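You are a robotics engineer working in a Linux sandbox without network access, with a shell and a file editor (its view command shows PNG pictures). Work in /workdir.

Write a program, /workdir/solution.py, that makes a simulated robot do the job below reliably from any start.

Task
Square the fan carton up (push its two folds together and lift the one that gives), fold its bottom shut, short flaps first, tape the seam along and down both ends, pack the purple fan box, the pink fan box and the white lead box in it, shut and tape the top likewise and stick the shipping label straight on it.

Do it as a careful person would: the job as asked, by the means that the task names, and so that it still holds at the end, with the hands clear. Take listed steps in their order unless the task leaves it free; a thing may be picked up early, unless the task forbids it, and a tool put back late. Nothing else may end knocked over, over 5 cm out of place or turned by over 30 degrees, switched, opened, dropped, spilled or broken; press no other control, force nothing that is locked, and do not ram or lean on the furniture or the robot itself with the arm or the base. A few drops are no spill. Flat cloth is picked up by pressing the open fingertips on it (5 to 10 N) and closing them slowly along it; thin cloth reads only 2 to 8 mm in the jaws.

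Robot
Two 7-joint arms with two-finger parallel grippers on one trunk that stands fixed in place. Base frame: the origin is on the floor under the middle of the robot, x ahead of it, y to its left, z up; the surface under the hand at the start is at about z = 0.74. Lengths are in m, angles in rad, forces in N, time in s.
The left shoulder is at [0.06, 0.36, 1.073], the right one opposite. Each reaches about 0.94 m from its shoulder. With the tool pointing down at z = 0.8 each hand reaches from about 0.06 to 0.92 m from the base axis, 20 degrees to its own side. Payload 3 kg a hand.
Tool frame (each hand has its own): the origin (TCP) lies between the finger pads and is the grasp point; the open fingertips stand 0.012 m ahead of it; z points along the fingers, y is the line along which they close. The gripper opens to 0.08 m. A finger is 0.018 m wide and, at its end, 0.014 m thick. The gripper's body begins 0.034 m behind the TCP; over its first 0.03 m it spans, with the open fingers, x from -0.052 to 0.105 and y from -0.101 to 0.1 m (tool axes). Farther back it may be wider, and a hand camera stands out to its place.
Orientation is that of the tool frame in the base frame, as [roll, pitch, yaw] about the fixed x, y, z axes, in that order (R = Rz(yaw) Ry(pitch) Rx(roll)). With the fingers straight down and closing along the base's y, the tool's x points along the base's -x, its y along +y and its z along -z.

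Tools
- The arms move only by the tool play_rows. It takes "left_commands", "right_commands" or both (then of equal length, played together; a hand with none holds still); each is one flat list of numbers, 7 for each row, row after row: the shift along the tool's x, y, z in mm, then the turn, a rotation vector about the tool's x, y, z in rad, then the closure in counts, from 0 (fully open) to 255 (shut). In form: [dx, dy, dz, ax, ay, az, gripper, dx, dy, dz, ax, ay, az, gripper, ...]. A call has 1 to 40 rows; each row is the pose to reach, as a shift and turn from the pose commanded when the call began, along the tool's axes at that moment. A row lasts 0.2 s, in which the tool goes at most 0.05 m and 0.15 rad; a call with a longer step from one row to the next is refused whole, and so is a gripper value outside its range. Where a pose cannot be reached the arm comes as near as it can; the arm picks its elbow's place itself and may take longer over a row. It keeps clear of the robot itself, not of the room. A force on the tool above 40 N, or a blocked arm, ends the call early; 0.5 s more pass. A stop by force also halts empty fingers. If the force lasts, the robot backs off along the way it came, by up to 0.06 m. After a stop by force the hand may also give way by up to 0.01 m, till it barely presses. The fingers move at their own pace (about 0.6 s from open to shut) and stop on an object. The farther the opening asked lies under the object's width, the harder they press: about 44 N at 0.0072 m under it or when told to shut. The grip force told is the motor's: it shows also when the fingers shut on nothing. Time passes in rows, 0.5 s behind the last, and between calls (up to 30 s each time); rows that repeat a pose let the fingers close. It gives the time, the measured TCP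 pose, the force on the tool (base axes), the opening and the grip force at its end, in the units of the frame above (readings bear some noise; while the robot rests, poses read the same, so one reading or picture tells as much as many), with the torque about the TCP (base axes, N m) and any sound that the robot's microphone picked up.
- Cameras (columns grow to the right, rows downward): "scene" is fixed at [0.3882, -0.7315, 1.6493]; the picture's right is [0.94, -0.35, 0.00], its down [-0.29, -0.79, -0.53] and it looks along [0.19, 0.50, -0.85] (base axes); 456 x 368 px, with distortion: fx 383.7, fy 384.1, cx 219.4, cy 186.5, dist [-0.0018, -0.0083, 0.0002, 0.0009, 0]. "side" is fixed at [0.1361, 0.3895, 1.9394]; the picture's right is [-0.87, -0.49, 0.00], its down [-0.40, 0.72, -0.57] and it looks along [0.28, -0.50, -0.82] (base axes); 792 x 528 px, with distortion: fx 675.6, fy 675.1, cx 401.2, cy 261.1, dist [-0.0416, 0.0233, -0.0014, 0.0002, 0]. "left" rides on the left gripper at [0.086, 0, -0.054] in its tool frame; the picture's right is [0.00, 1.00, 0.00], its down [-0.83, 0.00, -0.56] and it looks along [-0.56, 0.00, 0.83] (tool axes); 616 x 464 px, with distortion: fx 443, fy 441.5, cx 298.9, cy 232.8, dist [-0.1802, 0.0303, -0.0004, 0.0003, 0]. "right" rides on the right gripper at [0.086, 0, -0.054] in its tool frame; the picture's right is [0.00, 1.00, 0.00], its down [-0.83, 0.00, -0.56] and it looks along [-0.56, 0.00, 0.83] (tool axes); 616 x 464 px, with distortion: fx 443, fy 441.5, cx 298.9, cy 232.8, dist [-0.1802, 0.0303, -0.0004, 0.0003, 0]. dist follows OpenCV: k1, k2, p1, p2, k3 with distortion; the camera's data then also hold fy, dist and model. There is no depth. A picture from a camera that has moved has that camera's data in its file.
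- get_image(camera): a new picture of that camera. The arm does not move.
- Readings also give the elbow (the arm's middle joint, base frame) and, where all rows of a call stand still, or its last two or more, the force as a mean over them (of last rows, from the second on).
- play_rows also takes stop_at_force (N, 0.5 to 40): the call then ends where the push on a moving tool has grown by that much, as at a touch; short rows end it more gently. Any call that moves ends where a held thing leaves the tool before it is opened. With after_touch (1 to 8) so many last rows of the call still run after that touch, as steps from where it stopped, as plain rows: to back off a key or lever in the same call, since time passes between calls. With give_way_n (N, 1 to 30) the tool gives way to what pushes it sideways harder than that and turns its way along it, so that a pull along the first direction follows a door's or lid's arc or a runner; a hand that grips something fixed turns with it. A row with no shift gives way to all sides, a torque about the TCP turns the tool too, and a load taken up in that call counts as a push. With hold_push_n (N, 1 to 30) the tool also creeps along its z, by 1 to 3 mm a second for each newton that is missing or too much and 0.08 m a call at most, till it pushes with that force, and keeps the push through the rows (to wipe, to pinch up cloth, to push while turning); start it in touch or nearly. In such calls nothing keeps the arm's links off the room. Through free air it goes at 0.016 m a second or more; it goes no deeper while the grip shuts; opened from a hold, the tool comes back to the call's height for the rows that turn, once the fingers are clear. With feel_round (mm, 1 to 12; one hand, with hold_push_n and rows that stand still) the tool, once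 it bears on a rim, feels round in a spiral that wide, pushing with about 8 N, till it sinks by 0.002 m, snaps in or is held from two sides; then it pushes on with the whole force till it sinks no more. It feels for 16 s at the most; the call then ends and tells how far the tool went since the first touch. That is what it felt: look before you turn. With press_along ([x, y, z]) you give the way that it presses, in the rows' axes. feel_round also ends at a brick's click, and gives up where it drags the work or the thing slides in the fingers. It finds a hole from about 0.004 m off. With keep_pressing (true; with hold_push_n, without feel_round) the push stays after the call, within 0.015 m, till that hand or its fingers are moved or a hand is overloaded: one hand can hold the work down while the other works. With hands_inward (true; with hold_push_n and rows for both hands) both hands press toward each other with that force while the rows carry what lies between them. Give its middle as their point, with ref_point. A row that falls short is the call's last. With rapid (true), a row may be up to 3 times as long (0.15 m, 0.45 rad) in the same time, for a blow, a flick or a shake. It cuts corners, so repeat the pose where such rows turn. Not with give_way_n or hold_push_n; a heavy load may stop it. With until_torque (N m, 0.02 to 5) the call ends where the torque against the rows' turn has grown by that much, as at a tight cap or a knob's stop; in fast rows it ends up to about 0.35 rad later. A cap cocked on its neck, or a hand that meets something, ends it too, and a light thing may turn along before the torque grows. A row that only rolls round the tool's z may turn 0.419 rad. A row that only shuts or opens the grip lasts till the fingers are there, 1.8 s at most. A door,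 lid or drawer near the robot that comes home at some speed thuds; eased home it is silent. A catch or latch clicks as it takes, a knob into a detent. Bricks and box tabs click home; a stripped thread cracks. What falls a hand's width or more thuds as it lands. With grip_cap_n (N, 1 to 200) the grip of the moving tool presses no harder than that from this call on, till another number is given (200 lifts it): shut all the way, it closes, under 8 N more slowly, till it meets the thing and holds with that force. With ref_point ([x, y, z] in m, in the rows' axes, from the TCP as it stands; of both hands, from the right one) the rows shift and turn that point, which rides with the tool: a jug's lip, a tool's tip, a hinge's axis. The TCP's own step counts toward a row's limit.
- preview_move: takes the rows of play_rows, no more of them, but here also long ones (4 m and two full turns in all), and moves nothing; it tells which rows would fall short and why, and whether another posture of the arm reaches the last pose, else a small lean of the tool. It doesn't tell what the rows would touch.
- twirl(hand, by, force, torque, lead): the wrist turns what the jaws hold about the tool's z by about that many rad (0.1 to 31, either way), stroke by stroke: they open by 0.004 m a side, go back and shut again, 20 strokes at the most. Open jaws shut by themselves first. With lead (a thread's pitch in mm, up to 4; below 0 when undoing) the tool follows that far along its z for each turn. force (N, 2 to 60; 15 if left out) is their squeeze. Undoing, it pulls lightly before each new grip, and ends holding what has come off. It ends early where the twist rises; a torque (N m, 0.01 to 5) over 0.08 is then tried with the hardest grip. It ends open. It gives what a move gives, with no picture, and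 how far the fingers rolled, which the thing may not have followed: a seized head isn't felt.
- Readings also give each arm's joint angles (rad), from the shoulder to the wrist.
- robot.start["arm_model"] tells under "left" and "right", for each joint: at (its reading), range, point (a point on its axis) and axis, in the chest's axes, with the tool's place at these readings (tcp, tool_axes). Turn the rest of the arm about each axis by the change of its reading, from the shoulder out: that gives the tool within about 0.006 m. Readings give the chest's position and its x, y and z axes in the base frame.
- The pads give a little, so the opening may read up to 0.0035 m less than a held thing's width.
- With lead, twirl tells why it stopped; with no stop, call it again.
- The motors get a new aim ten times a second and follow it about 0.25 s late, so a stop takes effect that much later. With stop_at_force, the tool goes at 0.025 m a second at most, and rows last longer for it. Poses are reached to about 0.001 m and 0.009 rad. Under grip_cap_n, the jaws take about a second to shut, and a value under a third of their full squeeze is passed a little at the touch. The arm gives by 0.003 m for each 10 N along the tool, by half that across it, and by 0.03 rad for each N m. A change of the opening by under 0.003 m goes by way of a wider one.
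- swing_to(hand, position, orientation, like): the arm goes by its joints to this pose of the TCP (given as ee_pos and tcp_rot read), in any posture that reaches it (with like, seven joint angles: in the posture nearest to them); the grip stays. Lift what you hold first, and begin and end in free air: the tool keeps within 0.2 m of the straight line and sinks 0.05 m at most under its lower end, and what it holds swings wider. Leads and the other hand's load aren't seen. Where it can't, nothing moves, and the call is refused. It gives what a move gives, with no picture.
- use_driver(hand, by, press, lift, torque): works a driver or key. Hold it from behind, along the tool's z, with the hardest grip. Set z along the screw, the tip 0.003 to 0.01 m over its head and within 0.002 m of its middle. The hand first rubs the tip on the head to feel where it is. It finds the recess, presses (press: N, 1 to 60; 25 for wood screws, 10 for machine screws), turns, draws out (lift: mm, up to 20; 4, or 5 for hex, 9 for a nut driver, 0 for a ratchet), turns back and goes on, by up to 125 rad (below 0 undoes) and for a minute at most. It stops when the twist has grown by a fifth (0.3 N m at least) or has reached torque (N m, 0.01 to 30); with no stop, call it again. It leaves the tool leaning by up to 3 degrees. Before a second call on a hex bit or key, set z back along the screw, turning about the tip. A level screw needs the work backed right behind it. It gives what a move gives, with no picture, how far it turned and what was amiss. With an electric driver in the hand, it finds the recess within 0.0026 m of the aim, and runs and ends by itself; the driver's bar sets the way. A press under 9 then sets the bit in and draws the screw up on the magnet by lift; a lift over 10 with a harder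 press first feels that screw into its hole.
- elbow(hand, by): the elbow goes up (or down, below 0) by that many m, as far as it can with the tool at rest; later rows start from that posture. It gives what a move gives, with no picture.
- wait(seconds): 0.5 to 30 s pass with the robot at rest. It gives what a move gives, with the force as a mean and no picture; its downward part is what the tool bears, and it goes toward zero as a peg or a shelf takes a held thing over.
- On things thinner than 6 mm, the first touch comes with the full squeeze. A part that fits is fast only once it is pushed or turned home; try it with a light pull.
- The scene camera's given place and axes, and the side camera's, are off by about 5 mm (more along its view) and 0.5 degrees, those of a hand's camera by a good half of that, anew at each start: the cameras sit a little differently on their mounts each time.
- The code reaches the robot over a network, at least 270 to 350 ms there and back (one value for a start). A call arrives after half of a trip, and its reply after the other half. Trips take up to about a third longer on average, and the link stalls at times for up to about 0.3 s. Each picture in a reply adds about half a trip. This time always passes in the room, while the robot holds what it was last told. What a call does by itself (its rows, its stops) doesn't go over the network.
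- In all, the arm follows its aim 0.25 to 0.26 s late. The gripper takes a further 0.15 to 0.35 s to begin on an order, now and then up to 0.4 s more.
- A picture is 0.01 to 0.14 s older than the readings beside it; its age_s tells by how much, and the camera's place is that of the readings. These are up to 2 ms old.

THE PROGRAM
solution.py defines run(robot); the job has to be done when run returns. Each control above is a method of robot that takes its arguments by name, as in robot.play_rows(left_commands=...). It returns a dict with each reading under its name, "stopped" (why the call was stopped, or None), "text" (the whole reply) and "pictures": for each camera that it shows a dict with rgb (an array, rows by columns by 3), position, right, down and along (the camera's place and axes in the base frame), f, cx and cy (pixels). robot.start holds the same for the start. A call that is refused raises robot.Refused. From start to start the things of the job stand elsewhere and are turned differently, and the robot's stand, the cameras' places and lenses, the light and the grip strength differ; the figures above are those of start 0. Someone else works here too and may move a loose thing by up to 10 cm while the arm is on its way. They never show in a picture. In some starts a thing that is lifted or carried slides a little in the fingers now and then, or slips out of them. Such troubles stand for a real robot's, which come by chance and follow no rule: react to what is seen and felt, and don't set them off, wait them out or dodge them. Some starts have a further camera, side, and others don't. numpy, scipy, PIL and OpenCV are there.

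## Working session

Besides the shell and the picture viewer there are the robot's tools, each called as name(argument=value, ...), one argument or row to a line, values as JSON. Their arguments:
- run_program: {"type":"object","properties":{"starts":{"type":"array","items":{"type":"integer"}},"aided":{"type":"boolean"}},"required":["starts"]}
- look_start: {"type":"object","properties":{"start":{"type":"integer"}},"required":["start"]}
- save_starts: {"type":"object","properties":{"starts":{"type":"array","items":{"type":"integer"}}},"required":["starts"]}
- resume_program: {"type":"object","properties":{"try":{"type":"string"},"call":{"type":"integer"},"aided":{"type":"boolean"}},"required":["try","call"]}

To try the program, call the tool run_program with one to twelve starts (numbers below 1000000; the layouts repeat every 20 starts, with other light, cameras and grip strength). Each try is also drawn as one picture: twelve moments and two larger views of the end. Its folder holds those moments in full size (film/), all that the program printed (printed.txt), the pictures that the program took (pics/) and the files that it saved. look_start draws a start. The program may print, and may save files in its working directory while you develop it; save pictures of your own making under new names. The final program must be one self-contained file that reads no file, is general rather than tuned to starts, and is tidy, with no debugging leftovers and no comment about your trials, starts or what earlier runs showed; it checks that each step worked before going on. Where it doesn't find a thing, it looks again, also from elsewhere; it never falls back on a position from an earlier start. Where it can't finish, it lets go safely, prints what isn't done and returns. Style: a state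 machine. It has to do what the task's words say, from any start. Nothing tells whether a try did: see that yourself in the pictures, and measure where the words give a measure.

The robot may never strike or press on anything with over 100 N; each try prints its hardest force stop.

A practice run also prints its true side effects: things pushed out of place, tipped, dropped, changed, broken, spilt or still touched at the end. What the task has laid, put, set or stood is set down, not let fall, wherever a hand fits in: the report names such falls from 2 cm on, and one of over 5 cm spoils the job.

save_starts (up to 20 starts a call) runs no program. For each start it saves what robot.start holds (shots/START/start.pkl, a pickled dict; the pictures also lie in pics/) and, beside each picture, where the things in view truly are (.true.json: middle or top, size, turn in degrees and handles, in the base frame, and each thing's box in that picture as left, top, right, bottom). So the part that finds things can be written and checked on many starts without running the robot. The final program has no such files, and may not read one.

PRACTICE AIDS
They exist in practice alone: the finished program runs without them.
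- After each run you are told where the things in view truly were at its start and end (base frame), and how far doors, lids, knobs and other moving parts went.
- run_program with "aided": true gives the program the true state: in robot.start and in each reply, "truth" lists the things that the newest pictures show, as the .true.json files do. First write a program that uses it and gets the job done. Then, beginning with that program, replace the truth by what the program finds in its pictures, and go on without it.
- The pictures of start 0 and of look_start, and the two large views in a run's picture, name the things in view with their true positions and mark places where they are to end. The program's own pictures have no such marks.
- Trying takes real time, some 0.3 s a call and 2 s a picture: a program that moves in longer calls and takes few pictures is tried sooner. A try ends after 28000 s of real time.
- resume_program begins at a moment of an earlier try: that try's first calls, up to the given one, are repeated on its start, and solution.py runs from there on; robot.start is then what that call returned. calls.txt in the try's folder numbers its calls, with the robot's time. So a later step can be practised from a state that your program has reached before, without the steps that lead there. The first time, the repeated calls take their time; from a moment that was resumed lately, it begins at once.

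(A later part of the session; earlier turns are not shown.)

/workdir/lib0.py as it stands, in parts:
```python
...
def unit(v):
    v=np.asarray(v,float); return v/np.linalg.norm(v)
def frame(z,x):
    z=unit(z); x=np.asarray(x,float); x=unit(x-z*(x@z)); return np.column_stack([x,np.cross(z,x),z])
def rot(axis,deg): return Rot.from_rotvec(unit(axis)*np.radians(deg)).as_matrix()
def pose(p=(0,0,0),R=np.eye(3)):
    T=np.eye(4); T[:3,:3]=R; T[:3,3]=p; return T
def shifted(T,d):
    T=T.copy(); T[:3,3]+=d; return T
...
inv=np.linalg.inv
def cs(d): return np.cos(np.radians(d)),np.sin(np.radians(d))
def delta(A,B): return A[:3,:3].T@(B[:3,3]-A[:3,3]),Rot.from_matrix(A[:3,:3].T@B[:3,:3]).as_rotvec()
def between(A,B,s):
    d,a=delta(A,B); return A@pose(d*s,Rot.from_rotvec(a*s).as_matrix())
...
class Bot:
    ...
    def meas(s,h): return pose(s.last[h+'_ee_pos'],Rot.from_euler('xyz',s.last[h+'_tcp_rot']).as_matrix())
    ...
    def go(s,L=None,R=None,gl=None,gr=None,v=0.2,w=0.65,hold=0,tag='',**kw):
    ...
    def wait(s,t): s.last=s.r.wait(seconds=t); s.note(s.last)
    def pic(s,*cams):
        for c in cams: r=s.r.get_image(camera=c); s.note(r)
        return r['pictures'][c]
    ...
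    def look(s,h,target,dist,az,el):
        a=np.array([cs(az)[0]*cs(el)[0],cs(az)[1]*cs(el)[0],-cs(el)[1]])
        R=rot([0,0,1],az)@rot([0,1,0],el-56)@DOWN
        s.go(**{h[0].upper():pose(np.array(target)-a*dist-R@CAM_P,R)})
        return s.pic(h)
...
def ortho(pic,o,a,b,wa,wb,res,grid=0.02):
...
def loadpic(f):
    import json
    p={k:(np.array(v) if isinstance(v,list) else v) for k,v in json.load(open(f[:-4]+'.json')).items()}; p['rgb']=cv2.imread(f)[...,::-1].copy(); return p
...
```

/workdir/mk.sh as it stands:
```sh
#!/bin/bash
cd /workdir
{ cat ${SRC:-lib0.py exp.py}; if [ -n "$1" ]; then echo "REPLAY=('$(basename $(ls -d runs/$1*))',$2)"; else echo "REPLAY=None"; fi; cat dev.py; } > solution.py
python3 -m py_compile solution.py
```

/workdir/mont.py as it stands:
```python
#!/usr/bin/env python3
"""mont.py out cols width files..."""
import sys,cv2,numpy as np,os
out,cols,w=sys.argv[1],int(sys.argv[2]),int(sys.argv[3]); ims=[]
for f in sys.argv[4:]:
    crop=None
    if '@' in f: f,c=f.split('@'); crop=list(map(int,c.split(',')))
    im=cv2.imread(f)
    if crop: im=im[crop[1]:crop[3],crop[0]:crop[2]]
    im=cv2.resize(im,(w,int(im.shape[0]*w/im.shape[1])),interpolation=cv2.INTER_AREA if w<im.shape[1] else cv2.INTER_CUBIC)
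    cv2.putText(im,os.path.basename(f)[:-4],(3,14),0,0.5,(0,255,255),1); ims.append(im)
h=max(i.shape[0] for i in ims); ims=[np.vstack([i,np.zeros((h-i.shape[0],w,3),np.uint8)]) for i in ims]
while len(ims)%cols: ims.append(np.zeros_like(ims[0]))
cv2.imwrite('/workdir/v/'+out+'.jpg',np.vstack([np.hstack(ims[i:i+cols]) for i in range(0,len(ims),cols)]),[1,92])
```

View /workdir/shots/6/pics/000_side.png

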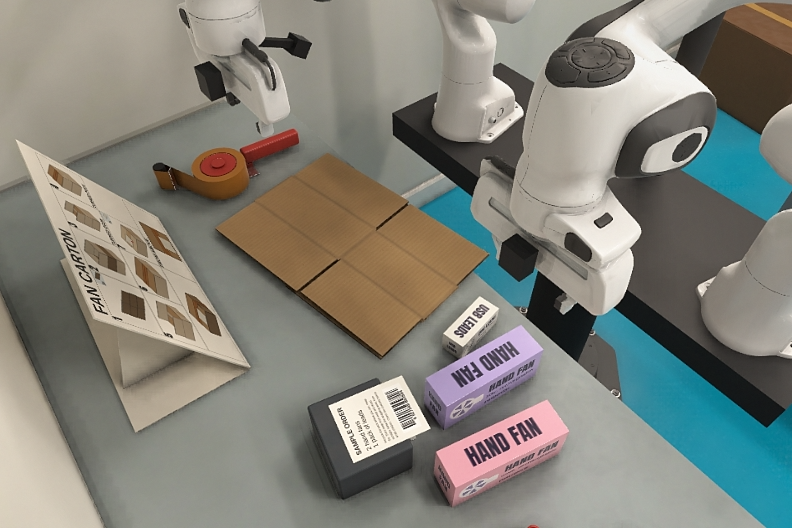

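```bash
cd /workdir; ls shots/6/pics runs/014_start6 runs/014_start6/* pics | head -80; cat runs/014_start6/printed.txt
```

```text
runs/014_start6/calls.txt
runs/014_start6/film.png
runs/014_start6/log.pkl
runs/014_start6/printed.txt
runs/014_start6/solution.py

pics:

runs/014_start6:
calls.txt
film
film.png
log.pkl
pics
printed.txt
solution.py

runs/014_start6/film:
00_0s.png
01_5s.png
02_16s.png
03_24s.png
04_29s.png
05_42s.png
06_50s.png
07_56s.png
08_64s.png
09_71s.png
10_79s.png
11_80s.png

runs/014_start6/pics:
000_left.json
000_left.png
000_right.json
000_right.png
000_scene.json
000_scene.png
000_side.json
000_side.png
027_scene.json
027_scene.png
028_side.json
028_side.png
045_scene.json
045_scene.png
046_side.json
046_side.png

shots/6/pics:
000_left.json
000_left.png
000_left.true.json
000_right.json
000_right.png
000_right.true.json
000_scene.json
000_scene.png
000_scene.true.json
000_side.json
000_side.png
000_side.true.json
#3 zero th 2.0 HL -0.4 HR -0.5 zL -0.4 zR -0.5 tau -0.00 [0.466, -0.114, 0.742] 0
#6 24 th 23.7 HL 4.8 HR 5.6 zL 1.1 zR -0.6 tau 0.23 [0.467, -0.113, 0.742] 0
#8 45 th 42.5 HL 2.0 HR 1.3 zL -1.4 zR -0.2 tau 0.13 [0.466, -0.114, 0.771] 11
#10 70 th 69.0 HL 1.9 HR 0.9 zL -0.4 zR -0.5 tau 0.18 [0.468, -0.124, 0.8] 28
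#12 90 th 88.1 HL 1.0 HR 2.0 zL -1.1 zR -0.5 tau 0.23 [0.47, -0.136, 0.821] 39
#14 120 th 118.6 HL 1.2 HR 0.8 zL -1.1 zR -0.6 tau 0.18 [0.474, -0.161, 0.844] 57
#15    !! stopped in row 10 (right hand): the force on the tool passed its limit at 49 N (the readings are from after the stop); the commanded pose is now the measured one
#16 150 th 135.0 HL 3.6 HR 3.9 zL 0.2 zR -1.1 tau 0.74 [0.483, -0.177, 0.863] 70
#17    !! stopped in row 3 (right hand): the force on the tool passed its limit at 61 N (the readings are from after the stop); the commanded pose is now the measured one
#18 170 th 135.0 HL 4.9 HR 4.5 zL -0.2 zR -2.2 tau 0.92 [0.484, -0.177, 0.866] 71
#21    !! stopped in row 3 (left hand): the force on the tool passed its limit at 61 N (the readings are from after the stop); the commanded pose is now the measured one
#22 150 th 135.0 HL 6.0 HR 6.0 zL 1.4 zR -2.8 tau 1.18 [0.486, -0.178, 0.869] 72
#23    !! stopped in row 4 (right hand): the force on the tool passed its limit at 41 N (the readings are from after the stop); the commanded pose is now the measured one
#24 130 th 135.0 HL 6.8 HR 6.1 zL 0.3 zR -3.3 tau 1.27 [0.483, -0.175, 0.863] 70
#26 110 th 109.5 HL 0.8 HR 0.7 zL -1.7 zR -0.2 tau 0.13 [0.471, -0.152, 0.835] 52
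#28 90 th 40.0 HL 1.0 HR -0.8 zL 0.8 zR 0.1 tau 0.01 [0.468, -0.137, 0.819] 40
#30 70 th 37.7 HL -0.3 HR -0.1 zL 0.5 zR 0.5 tau -0.01 [0.466, -0.124, 0.797] 28
#32 50 th 36.6 HL 0.5 HR -0.6 zL 0.4 zR 0.7 tau -0.01 [0.465, -0.117, 0.774] 16
```

```bash
cd /workdir; python3 -c "
import pickle
s=pickle.load(open('shots/6/start.pkl','rb'))
print(s.keys())
import pprint
pprint.pprint(s['arm_model']['right'],width=200)
print(s['right_joint angles'],s['right_ee_pos'],s['right_tcp_rot'],s['right_elbow'],s['chest position'],s['chest axes'])
"; cat exp_sq.py; ls runs/004_start6/pics runs/005_start6/pics | grep png
```

```text
dict_keys(['stopped', 'text', 't', 'left_ee_pos', 'left_tcp_rot', 'left_force', 'left_moment', 'left_finger_gap', 'left_grasp_force', 'left_joint angles', 'left_elbow', 'right_ee_pos', 'right_tcp_rot', 'right_force', 'right_moment', 'right_finger_gap', 'right_grasp_force', 'right_joint angles', 'right_elbow', 'chest position', 'chest axes', 'head pan, tilt', 'pictures', 'arm_model'])
{'at': [0.13858, 0.0555, 0.08412, 1.95564, -0.00524, 1.13062, 0.22497],
 'axis': [[0.0, 0.0, 1.0], [-0.1382, 0.9904, 0.0], [0.055, 0.0077, 0.9985], [-0.2207, 0.9753, 0.0047], [0.882, 0.2016, -0.426], [-0.2229, 0.9748, 0.0], [0.0001, 0.0, -1.0]],
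 'point': [[0.06, -0.36, 0.0], [0.06, -0.36, 0.0], [0.0774, -0.3576, 0.3155], [0.1577, -0.3394, 0.311], [0.5307, -0.2545, 0.222], [0.5307, -0.2545, 0.222], [0.6165, -0.2349, 0.115]],
 'range': [[-2.86234, 2.86234], [-1.72788, 1.72788], [-2.86234, 2.86234], [0.10472, 3.03687], [-2.86234, 2.86234], [-0.57596, 3.12414], [-3.64774, 2.07694]],
 'slides': [False, False, False, False, False, False, False],
 'tcp': [0.6165, -0.2349, 0.015],
 'tool_axes': [[-1.0, 0.0002, -0.0001], [0.0002, 1.0, 0.0], [0.0001, 0.0, -1.0]]}
[0.138, 0.056, 0.084, 1.955, -0.005, 1.131, 0.225] [0.6165, -0.2348, 1.088] [3.141, 0.0, 3.142] [0.1572, -0.3384, 1.3816] [0.0001, -0.0, 1.0731] [[1.0, -0.0002, 0.0], [0.0002, 1.0, 0.0], [0.0, 0.0, 1.0]]
def square(b,c,u):
    w=np.cross(Z,u)
    P=lambda a,h,d=0: c+a*u+h*Z+d*w
    RL=frame(-Z,u); RR=frame(-Z,-u)
    b.verbose=False
    b.go(L=tip(P(-0.137,0.15),RL),R=tip(P(0.337,0.15),RR),gl=130,gr=130)
    b.go(L=tip(P(-0.137,0.004),RL),R=tip(P(0.337,0.005),RR),v=0.1,tag='low')
    def both(th,pre):
        s=min(0.2*(1-cs(th)[0]),0.12); lean=np.clip(th-28,0,40)
        RLl=rot(w,lean)@RL
        if RLl[:,2]@u<0: RLl=rot(w,-lean)@RL
        up=max(0,0.018*cs(lean)[1]-0.002)
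        L=pose(P(-0.12+s+pre-0.0035*cs(th)[1]*min(1,lean/20),0.004+up)+up/np.tan(np.radians(th))*u,RLl)@pose([-0.009,0,-0.012])
        depth=np.interp(th,[52,66],[0.0055,0.040])
        R=tip(P(0.12+s+0.2*cs(th)[0]+0.0035*cs(th)[1]+np.interp(th,[52,66],[0.009,0.0105])-pre,0.0035+0.2*cs(th)[1]-depth),RR)
        return L,R
    L,R=both(2,0.0115); b.go(L=L,R=R,v=0.02,tag='pre',hold=2)
    b.verbose=True
    for seg in (((4,.0115),(7,.010),(12,.005),(17,.003),(23,.002),(30,.0015),(37,.001),(44,.001),(52,0.0005)),((56,0.0005),(61,.0005),(66,0.0005))):
        LR=[both(*k) for k in seg]
        b.go(L=[k[0] for k in LR],R=[k[1] for k in LR],v=0.04,tag=str(seg[-1][0]),hold=2); b.angles()
    b.pic('side')
    b.go(R=b.T['right'],hold=6,hold_push_n=4,tag='seat'); b.angles()
    b.go(L=[shifted(b.T['left'],-u*0.03+Z*0.02)],v=0.03,tag='leave'); b.angles()
    b.go(L=[shifted(b.T['left'],-u*0.1+Z*0.2)]); b.angles()
    b.go(R=[both(t,0)[1] for t in (72,78,84,90)],v=0.04,tag='90',hold=2,hold_push_n=4); b.angles()
    b.pic('side'); b.angles()
    return c+0.12*u
def run(robot):
    b=Bot(robot)
    u=np.array([*cs(-80),0]); c=np.array([0.466,-0.114,0.74])
    c=square(b,c,u)
    P=lambda a,h,d=0: c+a*u+h*Z
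    RR=frame(-Z,-u)
    def on(th,r=0.16): return tip(P(0.12+r*cs(th)[0]+0.0035+0.009,r*cs(th)[1]+0.003),RR)
    b.verbose=False
    for top in (120,135,150):
        b.go(R=[on(t) for t in range(95,top+1,5)],v=0.04,hold=10); b.angles()
        for t in range(top-10,84,-10): b.go(R=on(t),v=0.04,hold=3); print(t,end=''); b.angles()
000_left.png
000_right.png
000_scene.png
000_side.png
004_right.png
006_right.png
009_right.png
013_right.png
015_right.png
000_left.png
000_right.png
000_scene.png
000_side.png
009_scene.png
010_side.png
018_scene.png
019_side.png
```

```bash
cd /workdir; cat > kin.py <<'EOF'
class Arm:
    """Kinematics of one arm, from the model that the robot gives."""
    def __init__(s,start,hand):
        m=start['arm_model'][hand]
        C=pose(start['chest position'],np.array(start['chest axes']).T)
        s.q0=np.array(m['at']); s.lo,s.hi=np.array(m['range']).T
        s.pts=np.array(m['point'])@C[:3,:3].T+C[:3,3]; s.ax=np.array([unit(a) for a in np.array(m['axis'])@C[:3,:3].T])
        A=np.array(m['tool_axes']); s.M=C@pose(m['tcp'],frame(A[2],A[0]))
        s.K=np.array([[[0,-a[2],a[1]],[a[2],0,-a[0]],[-a[1],a[0],0]] for a in s.ax]); s.K2=s.K@s.K
    def fk(s,q):
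        d=q-s.q0; Rs=np.eye(3)+np.sin(d)[:,None,None]*s.K+(1-np.cos(d))[:,None,None]*s.K2
        R=np.eye(3); t=np.zeros(3); P=np.empty((7,3)); A=np.empty((7,3))
        for i in range(7):
            P[i]=R@s.pts[i]+t; A[i]=R@s.ax[i]; R=R@Rs[i]; t=P[i]-R@s.pts[i]
        return pose(t,R)@s.M,P,A
    def margin(s,q): return np.minimum(q-s.lo,s.hi-q)
    def ik(s,T,q,steps=40,centre=0.3):
        q=np.array(q,float)
        for k in range(steps):
            F,P,A=s.fk(q); E=T[:3,:3]@F[:3,:3].T
            a=0.5*np.array([E[2,1]-E[1,2],E[0,2]-E[2,0],E[1,0]-E[0,1]]); sn=np.linalg.norm(a)
            if sn>1e-9: a*=np.arctan2(sn,(np.trace(E)-1)/2)/sn
            e=np.r_[T[:3,3]-F[:3,3],0.3*a]
            J=np.vstack([np.cross(A,F[:3,3]-P).T,0.3*A.T])
            Ji=J.T@inv(J@J.T+2e-4*np.eye(6))
            g=(1/(q-s.lo+0.1)**2-1/(s.hi-q+0.1)**2)*centre*(k<steps-4)
            n=g-Ji@(J@g); n*=min(1,0.08/(np.abs(n).max()+1e-9))
            dq=Ji@e+n; dq*=min(1,0.4/(np.abs(dq).max()+1e-9))
            q=np.clip(q+dq,s.lo,s.hi)
            if np.linalg.norm(e)<2e-4 and np.abs(n).max()<4e-3: break
        return q,np.linalg.norm(e)
    def postures(s,T,n=16):
        rng=np.random.default_rng(0); out=[]
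        for k in range(n):
            q,e=s.ik(T,s.q0 if k==0 else rng.uniform(s.lo*.7+s.hi*.3,s.lo*.2+s.hi*.8) if k%2 else rng.uniform(s.lo,s.hi),80)
            if e<2e-3 and all(np.abs(q-o).max()>0.3 for o in out): out.append(q)
        return sorted(out,key=lambda q:-s.margin(q).min())
    def follow(s,path,q):
        qs=[]; worst=0; prev=s.fk(q)[0]
        for T in path:
            d,a=delta(prev,T); n=max(1,int(np.linalg.norm(d)/0.06+np.linalg.norm(a)/0.25))
            for i in range(1,n+1):
                q,e=s.ik(between(prev,T,i/n),q,10); worst=max(worst,e); qs.append(q)
            prev=T
        return np.array(qs),worst
EOF
python3 - <<'EOF'
exec(open('/workdir/lib0.py').read()); exec(open('/workdir/kin.py').read())
s=pickle.load(open('/workdir/shots/6/start.pkl','rb'))
R=Arm(s,'right'); L=Arm(s,'left')
f=open('/workdir/runs/014_start6/log.pkl','rb')
for i in range(16):
    n,kw,r=pickle.load(f); r=pickle.loads(r)
    if 'right_ee_pos' in r and i%5==0:
        T,P,A=R.fk(np.array(r['right_joint angles'])); print(T[:3,3]-r['right_ee_pos'],r['right_joint angles'],P[3]-r['right_elbow'])
t=time.time()
for nm,T in (('side',pose([0.55,-0.2,1.15],frame(Y,Z))),('fwd',pose([0.55,-0.2,1.15],frame(X,Z))),('fwd camdown',pose([0.55,-0.2,1.15],frame(X,-Z)))):
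    print(nm)
    for q in R.postures(T): print(q.round(2),R.margin(q).min().round(2),R.fk(q)[1][3].round(2))
print(time.time()-t)
EOF
./mont.py g 3 520 runs/004_start6/pics/004_right.png runs/004_start6/pics/006_right.png runs/004_start6/pics/009_right.png runs/004_start6/pics/013_right.png runs/004_start6/pics/015_right.png
```

```text
[ 0.0002 -0.0006  0.0001] [0.138, 0.056, 0.084, 1.955, -0.005, 1.131, 0.225] [ 0.0007 -0.0011  0.0025]
[0.0005 0.     0.0007] [0.0, 0.23, -0.122, 2.517, 0.072, 0.394, 1.211] [-0.0007  0.0009 -0.0006]
[ 0.     -0.0002  0.    ] [0.01, 0.073, -0.093, 2.522, 0.232, 0.59, 1.117] [-0.0011  0.0005  0.0003]
[0.0001 0.0007 0.0007] [-0.094, 0.119, -0.098, 2.375, 0.888, 1.215, 0.641] [ 0.0008  0.0022 -0.0009]
side
[-0.04 -0.01 -0.07  2.28  1.5   1.65  0.87] 0.75 [ 0.14 -0.37  1.39]
[ 1.22  1.68 -1.7   2.39 -2.79  2.7   1.98] 0.05 [ 0.24 -0.09  1.05]
fwd
[ 0.32 -0.4   0.07  2.62 -2.53  0.73 -0.44] 0.33 [ 0.01 -0.37  1.4 ]
[-1.78  0.69  2.22  2.69 -2.58  1.05 -0.92] 0.29 [ 0.09 -0.53  1.35]
[-0.99 -1.53  1.41  2.51  2.83  0.37  1.73] 0.03 [-0.04 -0.05  1.1 ]
fwd camdown
[-0.5  -0.59  0.86  2.56 -2.63  0.52 -3.15] 0.24 [-0.03 -0.24  1.37]
[ 2.52  0.69 -2.16  2.54 -2.68  0.46 -2.99] 0.18 [-0.03 -0.21  1.35]
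[-1.   -1.56  1.42  2.51  2.81  0.38 -1.35] 0.05 [-0.04 -0.05  1.09]
0.9975597858428955
```

View /workdir/v/g.jpg

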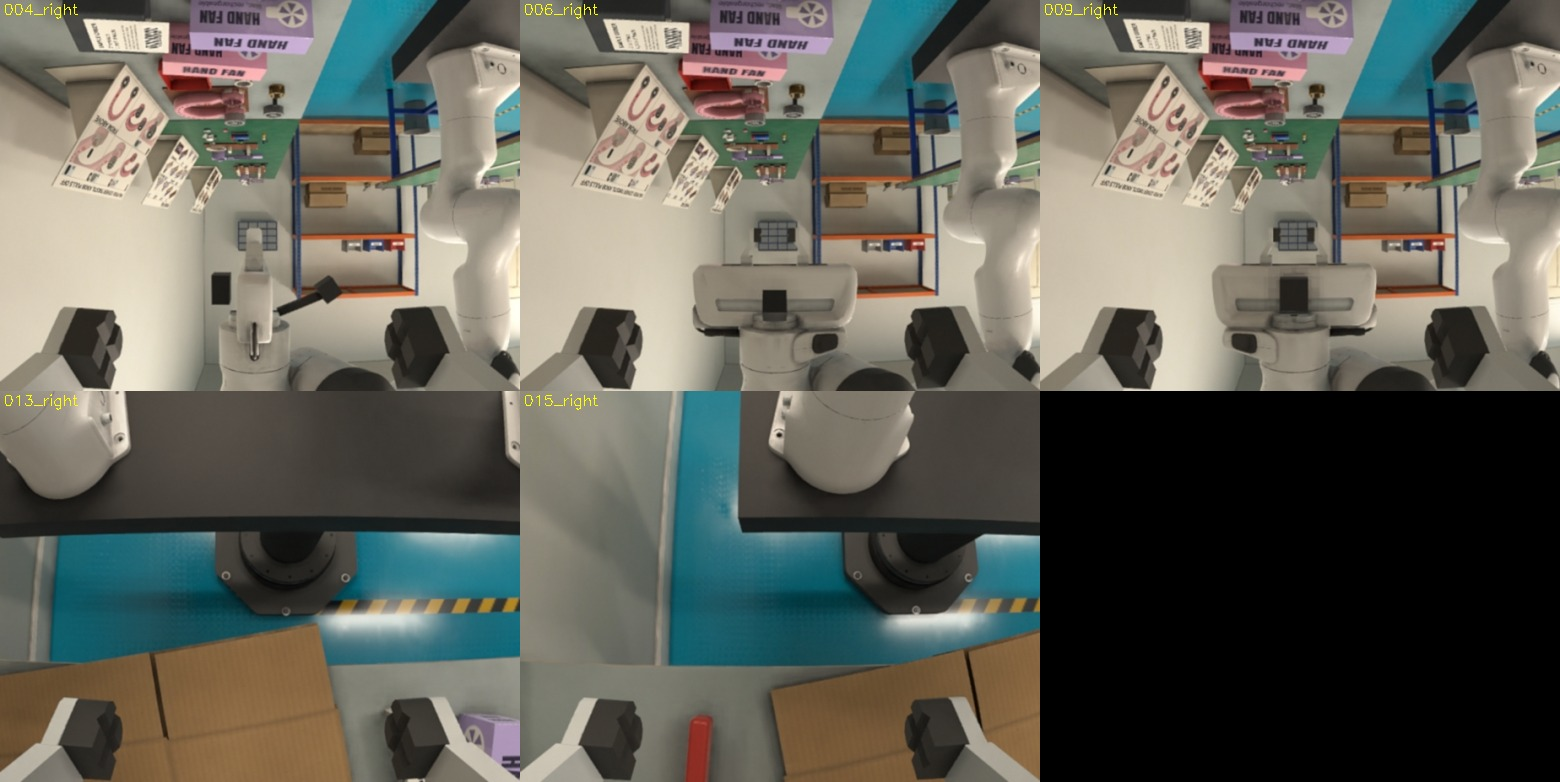

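```bash
cd /workdir; ls runs/002*/pics runs/003*/pics v | grep -E "png|jpg" | tr '\n' ' '; grep -h -o '{"name": "tape gun[^}]*}' shots/*/pics/*.true.json | sed 's/, "box.*//' | sort -u | head -8
```

```text
000_left.png 000_right.png 000_scene.png 000_side.png 003_right.png 006_right.png 008_right.png 010_right.png 014_right.png 017_right.png 020_right.png 022_right.png 026_left.png 029_left.png 031_left.png 000_left.png 000_right.png 000_scene.png 000_side.png 002_scene.png 003_side.png 005_scene.png 006_side.png 007_left.png 008_right.png a.jpg b.jpg c.jpg g.jpg scene0.jpg scene1.jpg side0.jpg side1.jpg 
```

```bash
cd /workdir; grep -h -o '{"name": "[^"]*gun[^}]*}' shots/*/pics/*.true.json | sed 's/, "box.*//' | sort -u | head -4; ./mont.py g 2 700 runs/002_start0/pics/014_right.png runs/002_start0/pics/017_right.png runs/002_start0/pics/020_right.png runs/002_start0/pics/022_right.png
```

```text
{"name": "red tape gun", "centre": [0.508, -0.68, 0.769], "size": [0.307, 0.125, 0.058], "yaw": -5.0, "tilt": 0, "foot_top_z": [0.74, 0.798], "handles": [[0.413, -0.69, 0.769]]
{"name": "red tape gun", "centre": [0.508, -0.68, 0.769], "size": [0.307, 0.125, 0.058], "yaw": -5.0, "tilt": 0, "foot_top_z": [0.74, 0.798], "handles": [[0.413, -0.69, 0.769]]}
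```

View /workdir/v/g.jpg

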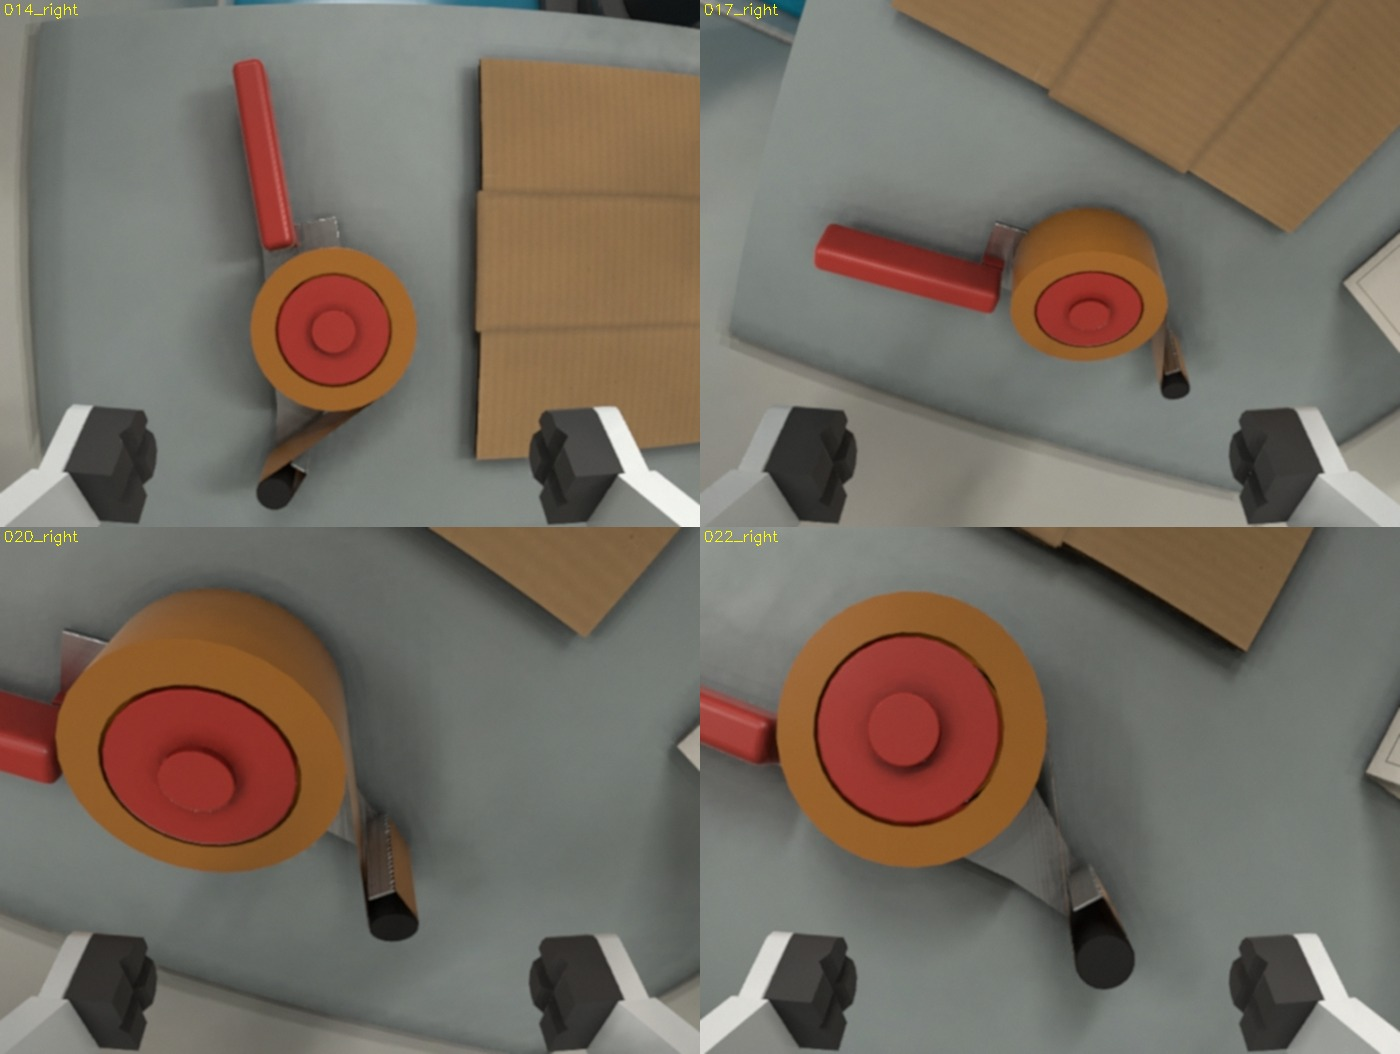

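```bash
cd /workdir; python3 - <<'EOF'
exec(open('/workdir/lib0.py').read())
a=np.array([*cs(-5),0]); b=np.cross(Z,a)
ims=[]
for n,z in (('014',0.796),('022',0.796),('014',0.785)):
    p=loadpic('runs/002_start0/pics/%s_right.png'%n)
    ims.append(ortho(p,np.array([0.508,-0.68,z]),a,b,(-0.17,0.17),(-0.07,0.07),0.0003))
cv2.imwrite('v/g.jpg',np.vstack(ims))
EOF
```

```text
(no output)
```

View /workdir/v/g.jpg

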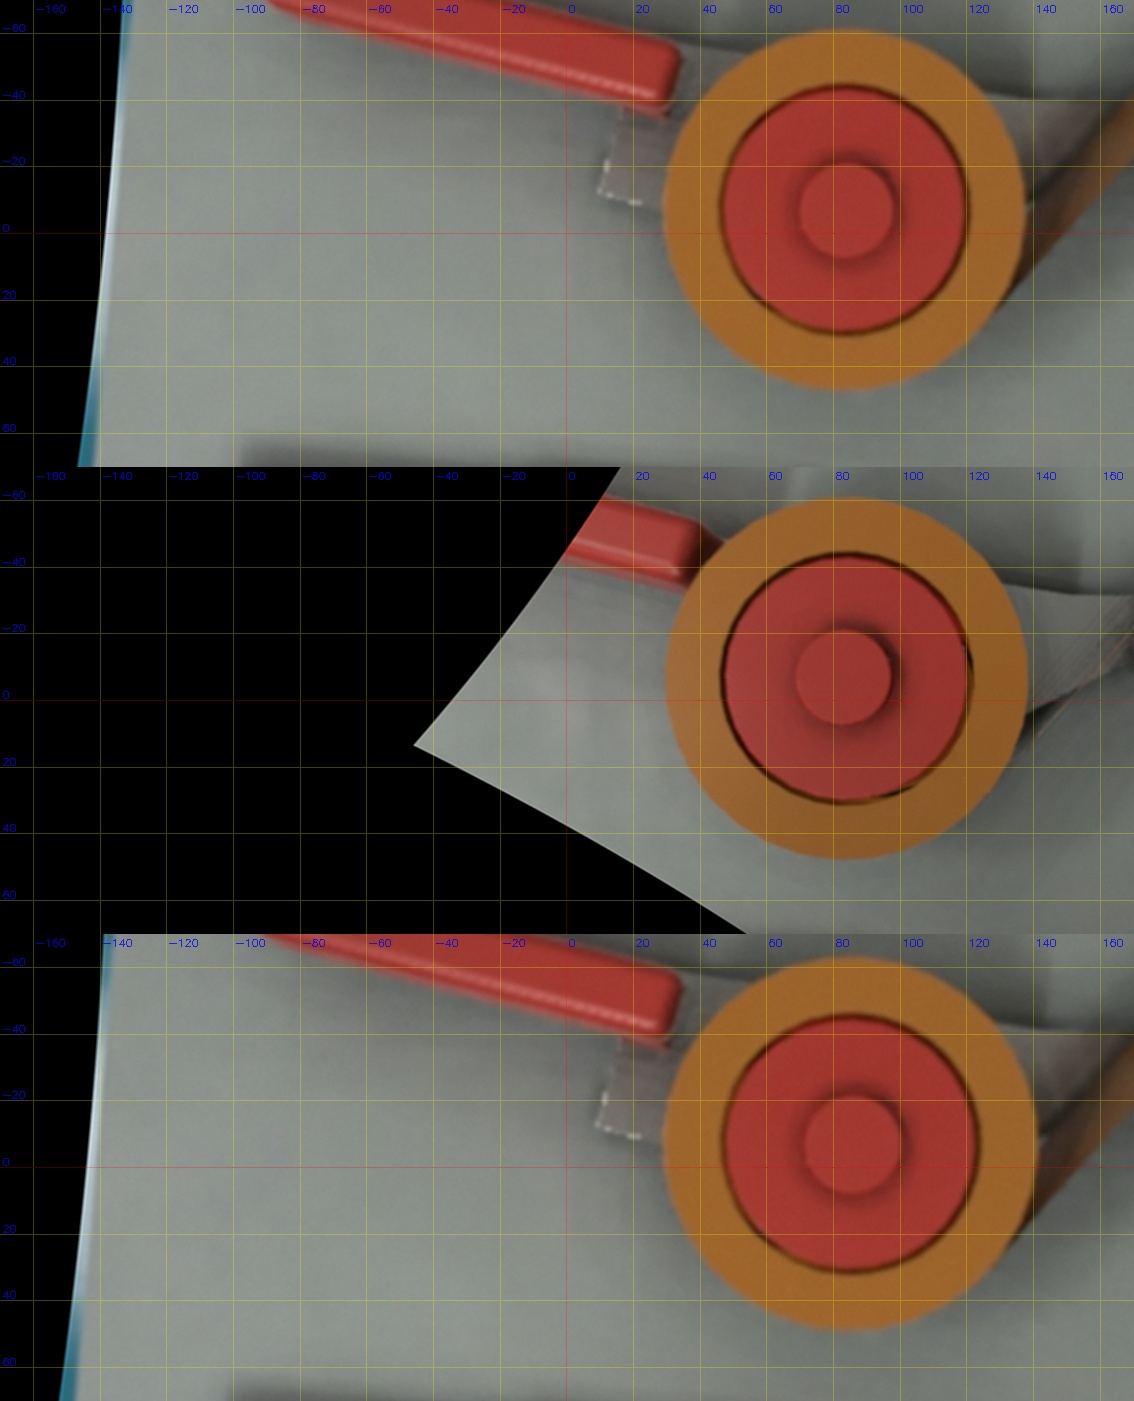

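```bash
cd /workdir; python3 - <<'EOF'
exec(open('/workdir/lib0.py').read())
a=np.array([*cs(-5),0]); b=np.cross(Z,a); o=np.array([0.508,-0.68,0])+0.0835*a-0.007*b; print(o)
a=np.array([*cs(9),0]); b=np.cross(Z,a)
ims=[]
for n,z in (('014',0.785),('022',0.794)):
    p=loadpic('runs/002_start0/pics/%s_right.png'%n)
    ims.append(ortho(p,o+z*Z,a,b,(-0.2,0.13),(-0.07,0.06),0.0003))
cv2.imwrite('v/g.jpg',np.vstack(ims))
EOF
grep -l "tape gun" shots/*/pics/*.true.json
```

```text
[ 0.5906 -0.6943  0.    ]
shots/3/pics/000_left.true.json
shots/3/pics/000_right.true.json
shots/3/pics/000_scene.true.json
shots/3/pics/000_side.true.json
```

View /workdir/v/g.jpg

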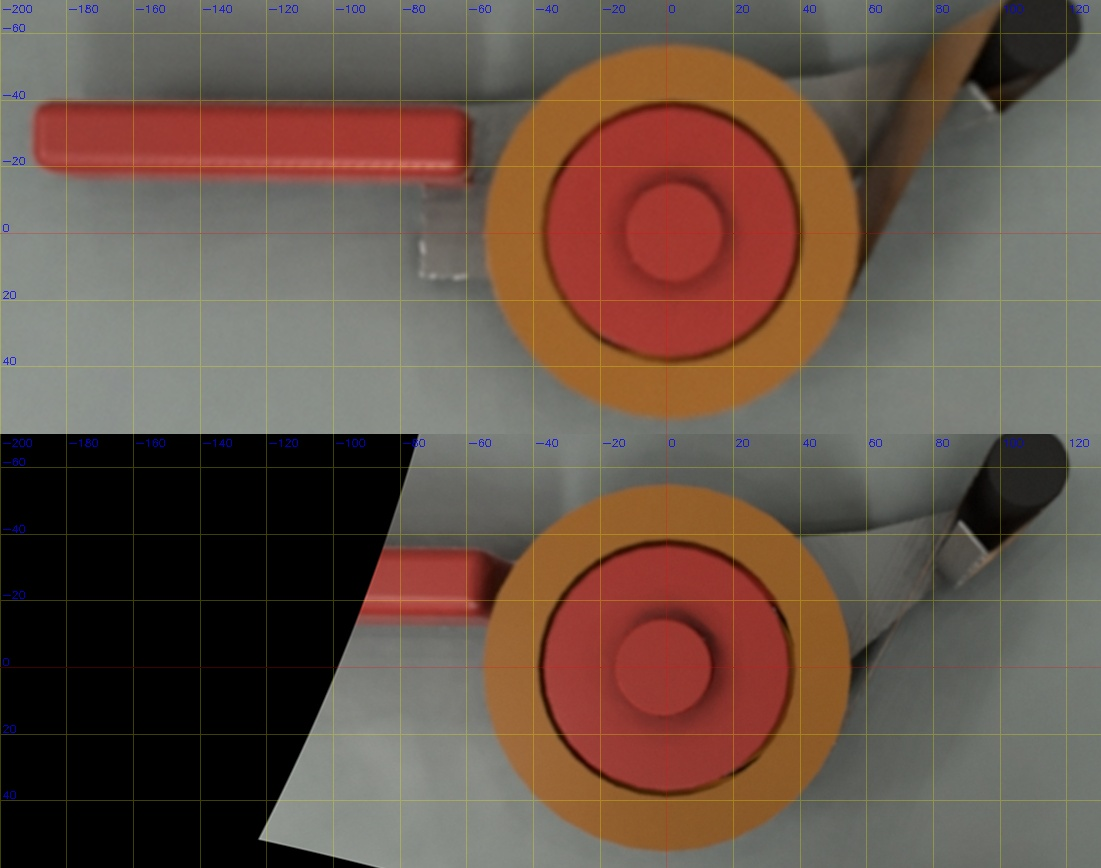

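```bash
cd /workdir
sed -i 's/SRC:-lib0.py exp.py/SRC:-lib0.py kin.py exp.py/' mk.sh
cp exp.py exp_diamond.py
cat > exp.py <<'EOF'
GRIP=pose((-0.182,0.033,0),np.diag([-1.,1,-1]))
def run(robot):
    b=Bot(robot)
    a=np.array([*cs(-5),0]); l=np.cross(Z,a); roll=np.array([0.556,-0.524,0.769])+0.035*a+0.009*l
    G0=pose(roll+0.107*a-0.060*l,frame(Z,a)); H=G0@GRIP
    b.go(R=shifted(H,Z*0.12),gr=90); b.pic('right')
    b.go(R=H,v=0.1); b.go(gr=255,hold=3,tag='grip'); print(b.last['right_grasp_force'])
    b.go(R=shifted(H,Z*0.1),v=0.08); b.wait(1); print(b.last['right_force'],b.last['right_moment']); b.pic('right','side')
    def G(x,z,al,y=-0.55): return pose((x,y,z),rot(Y,al)@frame(-Y,-Z))@GRIP
    b.go(R=[shifted(H,Z*0.3),G(0.66,0.83,0)]); b.wait(1); print(b.last['right_force'],b.last['right_moment'],b.last['right_joint angles'])
    b.look('left',(0.6,-0.55,0.78),0.27,-85,15); b.pic('side')
    b.go(R=G(0.66,0.765,0),v=0.1); b.go(R=G(0.66,0.745,0),stop_at_force=4,tag='touch')
    z=(b.meas('right')@inv(GRIP))[2,3]; print(z)
    def st(tag): b.wait(0.6); print(tag,(b.meas('right')@inv(GRIP))[:3,3],b.last['right_force'],b.last['right_moment'],b.last['right_finger_gap'])
    b.verbose=False
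    b.go(R=G(0.66,z-0.002,0),v=0.02); st('press'); b.pic('left')
    for x in (0.64,0.62,0.60,0.58):
        b.go(R=G(x,z-0.002,0),v=0.04); st(x)
    b.pic('left')
    for al in (15,30,38):
        b.go(R=G(0.58,z-0.002,al),w=0.3); st(al)
    b.pic('left')
    for x,h in ((0.57,0.005),(0.55,0.01),(0.54,0.02)):
        b.go(R=G(x,z+h,38),v=0.04); st(x)
    b.pic('left')
    b.go(R=G(0.54,z+0.08,0),v=0.04); st('up'); b.pic('left','side')
EOF
./mk.sh
```

```text
(no output)
```

run_program(
  starts=[6],
  aided=true,
)

```text
start 6: the program ran to its end; ended at 62 s after 45 calls; force stops 0; side effects: pk gun is still touched; picture: runs/015_start6/film.png
truly, at the start (base frame, m): fan carton middle [0.466, -0.114, 0.742], turned -80.0 degrees; purple fan box middle [0.504, 0.168, 0.778], turned -97.0 degrees; fan carton inside top [0.422, -0.122, 0.843], turned -80.0 degrees; pink fan box middle [0.569, 0.271, 0.778], turned 77.0 degrees; white lead box middle [0.448, 0.082, 0.76], turned -79.0 degrees; shipping label middle [0.679, 0.138, 0.815], turned -103.0 degrees; fan carton back top flap middle [0.601, -0.292, 0.753], turned to 0.0 degrees (shut 90.0, open 0.0); label feeder middle [0.704, 0.132, 0.777], turned -103.0 degrees; leaflet middle [0.853, -0.303, 0.873], turned -93.0 degrees; fan carton back wall middle [0.502, -0.31, 0.753], turned to 178.0 degrees (shut 90.0, open 0.0); fan carton front top flap middle [0.566, -0.096, 0.742], turned to 0.0 degrees (shut 90.0, open 0.0); fan carton left top flap middle [0.558, -0.077, 0.749], turned to 0.0 degrees (shut 90.0, open 0.0); new impeller middle [0.523, 0.465, 0.752], turned -90.0 degrees; fan carton left wall middle [0.462, -0.094, 0.749], turned to 2.0 degrees (shut 90.0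, open 0.0); red scrap tray middle [0.648, 0.425, 0.755], turned -90.0 degrees; fan carton back bottom flap middle [0.402, -0.328, 0.753], turned to 0.0 degrees (shut 90.0, open 0.0)
truly, at the end (base frame, m): fan carton middle [0.466, -0.114, 0.742], turned -80.0 degrees; purple fan box middle [0.504, 0.168, 0.778], turned -97.0 degrees; fan carton inside top [0.422, -0.122, 0.843], turned -80.0 degrees; pink fan box middle [0.569, 0.271, 0.778], turned 77.0 degrees; white lead box middle [0.448, 0.082, 0.76], turned -79.0 degrees; shipping label middle [0.679, 0.138, 0.815], turned -103.0 degrees; red tape gun middle [0.679, -0.526, 1.013], turned -58.0 degrees; fan carton back top flap middle [0.601, -0.292, 0.753], turned to 0.0 degrees (shut 90.0, open 0.0); fan carton right wall middle [0.505, -0.331, 0.745], turned to 2.0 degrees (shut 90.0, open 0.0); fan carton back wall middle [0.502, -0.31, 0.753], turned to 178.0 degrees (shut 90.0, open 0.0); fan carton right bottom flap middle [0.409, -0.348, 0.745], turned to -0.0 degrees (shut 90.0, open 0.0); fan carton back bottom flap middle [0.402, -0.328, 0.753], turned to 0.0 degrees (shut 90.0, open 0.0); leaflet middle [0.853, -0.303, 0.873], turned -93.0 degrees; fan carton front top flap middle [0.566, -0.096, 0.742], turned to 0.0 degrees (shut 90.0, open 0.0); fan carton left top flap middle [0.558, -0.077, 0.749], turned to 0.0 degrees (shut 90.0, open 0.0); fan carton left wall middle [0.462, -0.094, 0.749], turned to 2.0 degrees (shut 90.0, open 0.0)
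truly, parts that move: fan carton back top flap turns from 90 (shut) to 0 (open) degrees: 0 at the start, 0 to 0 on the way, 0 at the end; fan carton back wall turns from 90 (shut) to 0 (open) degrees: 178 at the start, 178 to 178 on the way, 178 at the end; fan carton front top flap turns from 90 (shut) to 0 (open) degrees: 0 at the start, 0 to 0 on the way, 0 at the end; fan carton left top flap turns from 90 (shut) to 0 (open) degrees: 0 at the start, 0 to 0 on the way, 0 at the end; fan carton left wall turns from 90 (shut) to 0 (open) degrees: 2 at the start, 2 to 2 on the way, 2 at the end; fan carton back bottom flap turns from 90 (shut) to 0 (open) degrees: 0 at the start, 0 to 0 on the way, 0 at the end; fan carton right wall turns from 90 (shut) to 0 (open) degrees: 2 at the start, 2 to 2 on the way, 2 at the end; fan carton right bottom flap turns from 90 (shut) to 0 (open) degrees: -0 at the start, -0 to -0 on the way, -0 at the end
w the measured one
#20 0.64 [ 0.6849 -0.5956  0.8676] [0.3, 0.3, -3.0] [0.07, 0.17, -0.02] 0.0218
#21    !! the right wrist leant on something, up to 23 N | stopped in row 2 (right hand): the arm was blocked (hand on something outside); the commanded pose is now the measured one
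#22 0.62 [ 0.6832 -0.5897  0.8716] [0.1, -0.1, -4.1] [0.06, 0.16, -0.02] 0.0218
#23    !! the right wrist leant on something, up to 20 N | stopped in row 2 (right hand): the arm was blocked (hand on something outside); the commanded pose is now the measured one
#24 0.6 [ 0.6815 -0.587   0.8722] [0.0, 0.4, -4.0] [0.03, 0.17, 0.03] 0.0218
#25    !! the right wrist leant on something, up to 21 N | stopped in row 2 (right hand): the arm was blocked; the commanded pose is now the measured one
#26 0.58 [ 0.6739 -0.5786  0.8741] [0.8, 0.5, -3.8] [0.06, 0.15, 0.02] 0.0218
#28    !! the right wrist leant on something, up to 26 N | stopped in row 2 (right hand): the arm was blocked (hand on something outside); the commanded pose is now the measured one
#29 15 [ 0.6695 -0.5762  0.8741] [-0.4, 0.1, -4.6] [0.06, 0.14, -0.01] 0.0218
#30    !! the right wrist leant on something, up to 20 N | stopped in row 2 (right hand): the arm was blocked; the commanded pose is now the measured one
#31 30 [ 0.6688 -0.5755  0.8747] [-0.1, 0.5, -3.3] [0.03, 0.18, 0.01] 0.0218
#32    !! the right wrist leant on something, up to 27 N | stopped in row 3 (right hand): the arm was blocked; the commanded pose is now the measured one
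#33 38 [ 0.6664 -0.572   0.8721] [-0.3, -1.6, -3.9] [0.05, 0.15, 0.0] 0.0218
#35    !! the right wrist leant on something, up to 25 N | stopped in row 2 (right hand): the arm was blocked; the commanded pose is now the measured one
#36 0.57 [ 0.6653 -0.5715  0.8717] [0.2, 0.0, -4.0] [0.03, 0.12, 0.04] 0.0218
#37    !! the right wrist leant on something, up to 21 N | stopped in row 2 (right hand): the arm was blocked; the commanded pose is now the measured one
#38 0.55 [ 0.6612 -0.5698  0.871 ] [0.7, 0.0, -4.5] [0.03, 0.1, 0.01] 0.0218
#39    !! the right wrist leant on something, up to 32 N | stopped in row 2 (right hand): the arm was blocked; the commanded pose is now the measured one
#40 0.54 [ 0.652  -0.568   0.8689] [-0.4, 0.2, -3.9] [0.03, 0.14, 0.03] 0.0218
#42    !! the right wrist leant on something, up to 25 N | stopped in row 2 (right hand): the arm was blocked; the commanded pose is now the measured one
#43 up [ 0.6483 -0.5663  0.8717] [-0.4, -0.2, -4.1] [0.0, 0.12, 0.01] 0.0218
```

```bash
cd /workdir; head -22 runs/015*/printed.txt | cut -c1-250; ls runs/015*/pics/*.png | xargs -n1 basename | tr '\n' ' '; P=runs/015_start6/pics; ./mont.py g 3 520 $P/002_right.png $P/007_right.png $P/008_side.png $P/013_side.png runs/015_start6/film/04*.png $P/012_left.png
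```

```text
#1 [3]  R [0.514, -0.539, 0.888] e1/0 F[-0.2, -0.1, -0.5] g52.1
#3 [6]  R [0.514, -0.539, 0.769] e1/0 F[0.5, 0.5, -0.2] g52.1
#4 [8] grip R [0.513, -0.539, 0.769] e1/0 F[-0.4, 1.5, 2.7] g21.8
#4 32.8
#5 [10]  R [0.513, -0.539, 0.869] e2/1 F[0.0, -0.3, -4.8] g21.8
#6 [-0.2, -1.2, -4.9] [-0.07, 0.25, -0.01]
#9    !! the right wrist leant on something, up to 27 N | stopped in row 18 (right hand): the arm was blocked; the commanded pose is now the measured one
#9 [17]  R [0.639, -0.542, 1.034] e0/0 F[0.1, -0.4, -4.3] g21.8
#10 [0.0, -0.7, -4.0] [0.01, 0.19, 0.01] [-0.449, 0.796, -0.18, 1.138, 0.836, 2.135, 0.424]
#11    !! left hand out of reach, approached as far as the arm can: row 16 (row 16: the arm is stretched; short by 0.019 m and 0.052 rad) | the right wrist leant on something, up to 11 N
#11 [24]  L [0.584, -0.374, 0.869] e17/3 F[-0.4, -0.3, 0.5] g79.8
#14    !! the right wrist leant on something, up to 40 N | stopped in row 2 (right hand): the arm was blocked; the commanded pose is now the measured one
#14 [26]  R [0.642, -0.54, 1.033] e0/0 F[-0.1, -0.5, -2.7] g21.8
#15    !! the right wrist leant on something, up to 25 N | stopped in row 1 (right hand): the arm was blocked; the commanded pose is now the measured one
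#15 [27] touch R [0.643, -0.539, 1.033] e0/0 F[-0.4, -1.1, -3.8] g21.8
#15 0.8650347614838332
#16    !! the right wrist leant on something, up to 19 N | stopped in row 2 (right hand): the arm was blocked; the commanded pose is now the measured one
#17 press [ 0.6869 -0.6012  0.8664] [0.3, 0.8, -3.9] [0.02, 0.18, 0.0] 0.0218
#19    !! the right wrist leant on something, up to 33 N | stopped in row 2 (right hand): the arm was blocked; the commanded pose is now the measured one
#20 0.64 [ 0.6849 -0.5956  0.8676] [0.3, 0.3, -3.0] [0.07, 0.17, -0.02] 0.0218
#21    !! the right wrist leant on something, up to 23 N | stopped in row 2 (right hand): the arm was blocked (hand on something outside); the commanded pose is now the measured one
#22 0.62 [ 0.6832 -0.5897  0.8716] [0.1, -0.1, -4.1] [0.06, 0.16, -0.02] 0.0218
000_left.png 000_right.png 000_scene.png 000_side.png 002_right.png 009_right.png 010_side.png 016_left.png 017_side.png 023_left.png 034_left.png 042_left.png 051_left.png 054_left.png 055_side.png [ WARN:0@0.025] global loadsave.cpp:275 findDecoder imread_('runs/015_start6/pics/007_right.png'): can't open/read file: check file path/integrity
Traceback (most recent call last):
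  File "/workdir/./mont.py", line 10, in <module>
    im=cv2.resize(im,(w,int(im.shape[0]*w/im.shape[1])),interpolation=cv2.INTER_AREA if w<im.shape[1] else cv2.INTER_CUBIC)
                            ^^^^^^^^
AttributeError: 'NoneType' object has no attribute 'shape'
```

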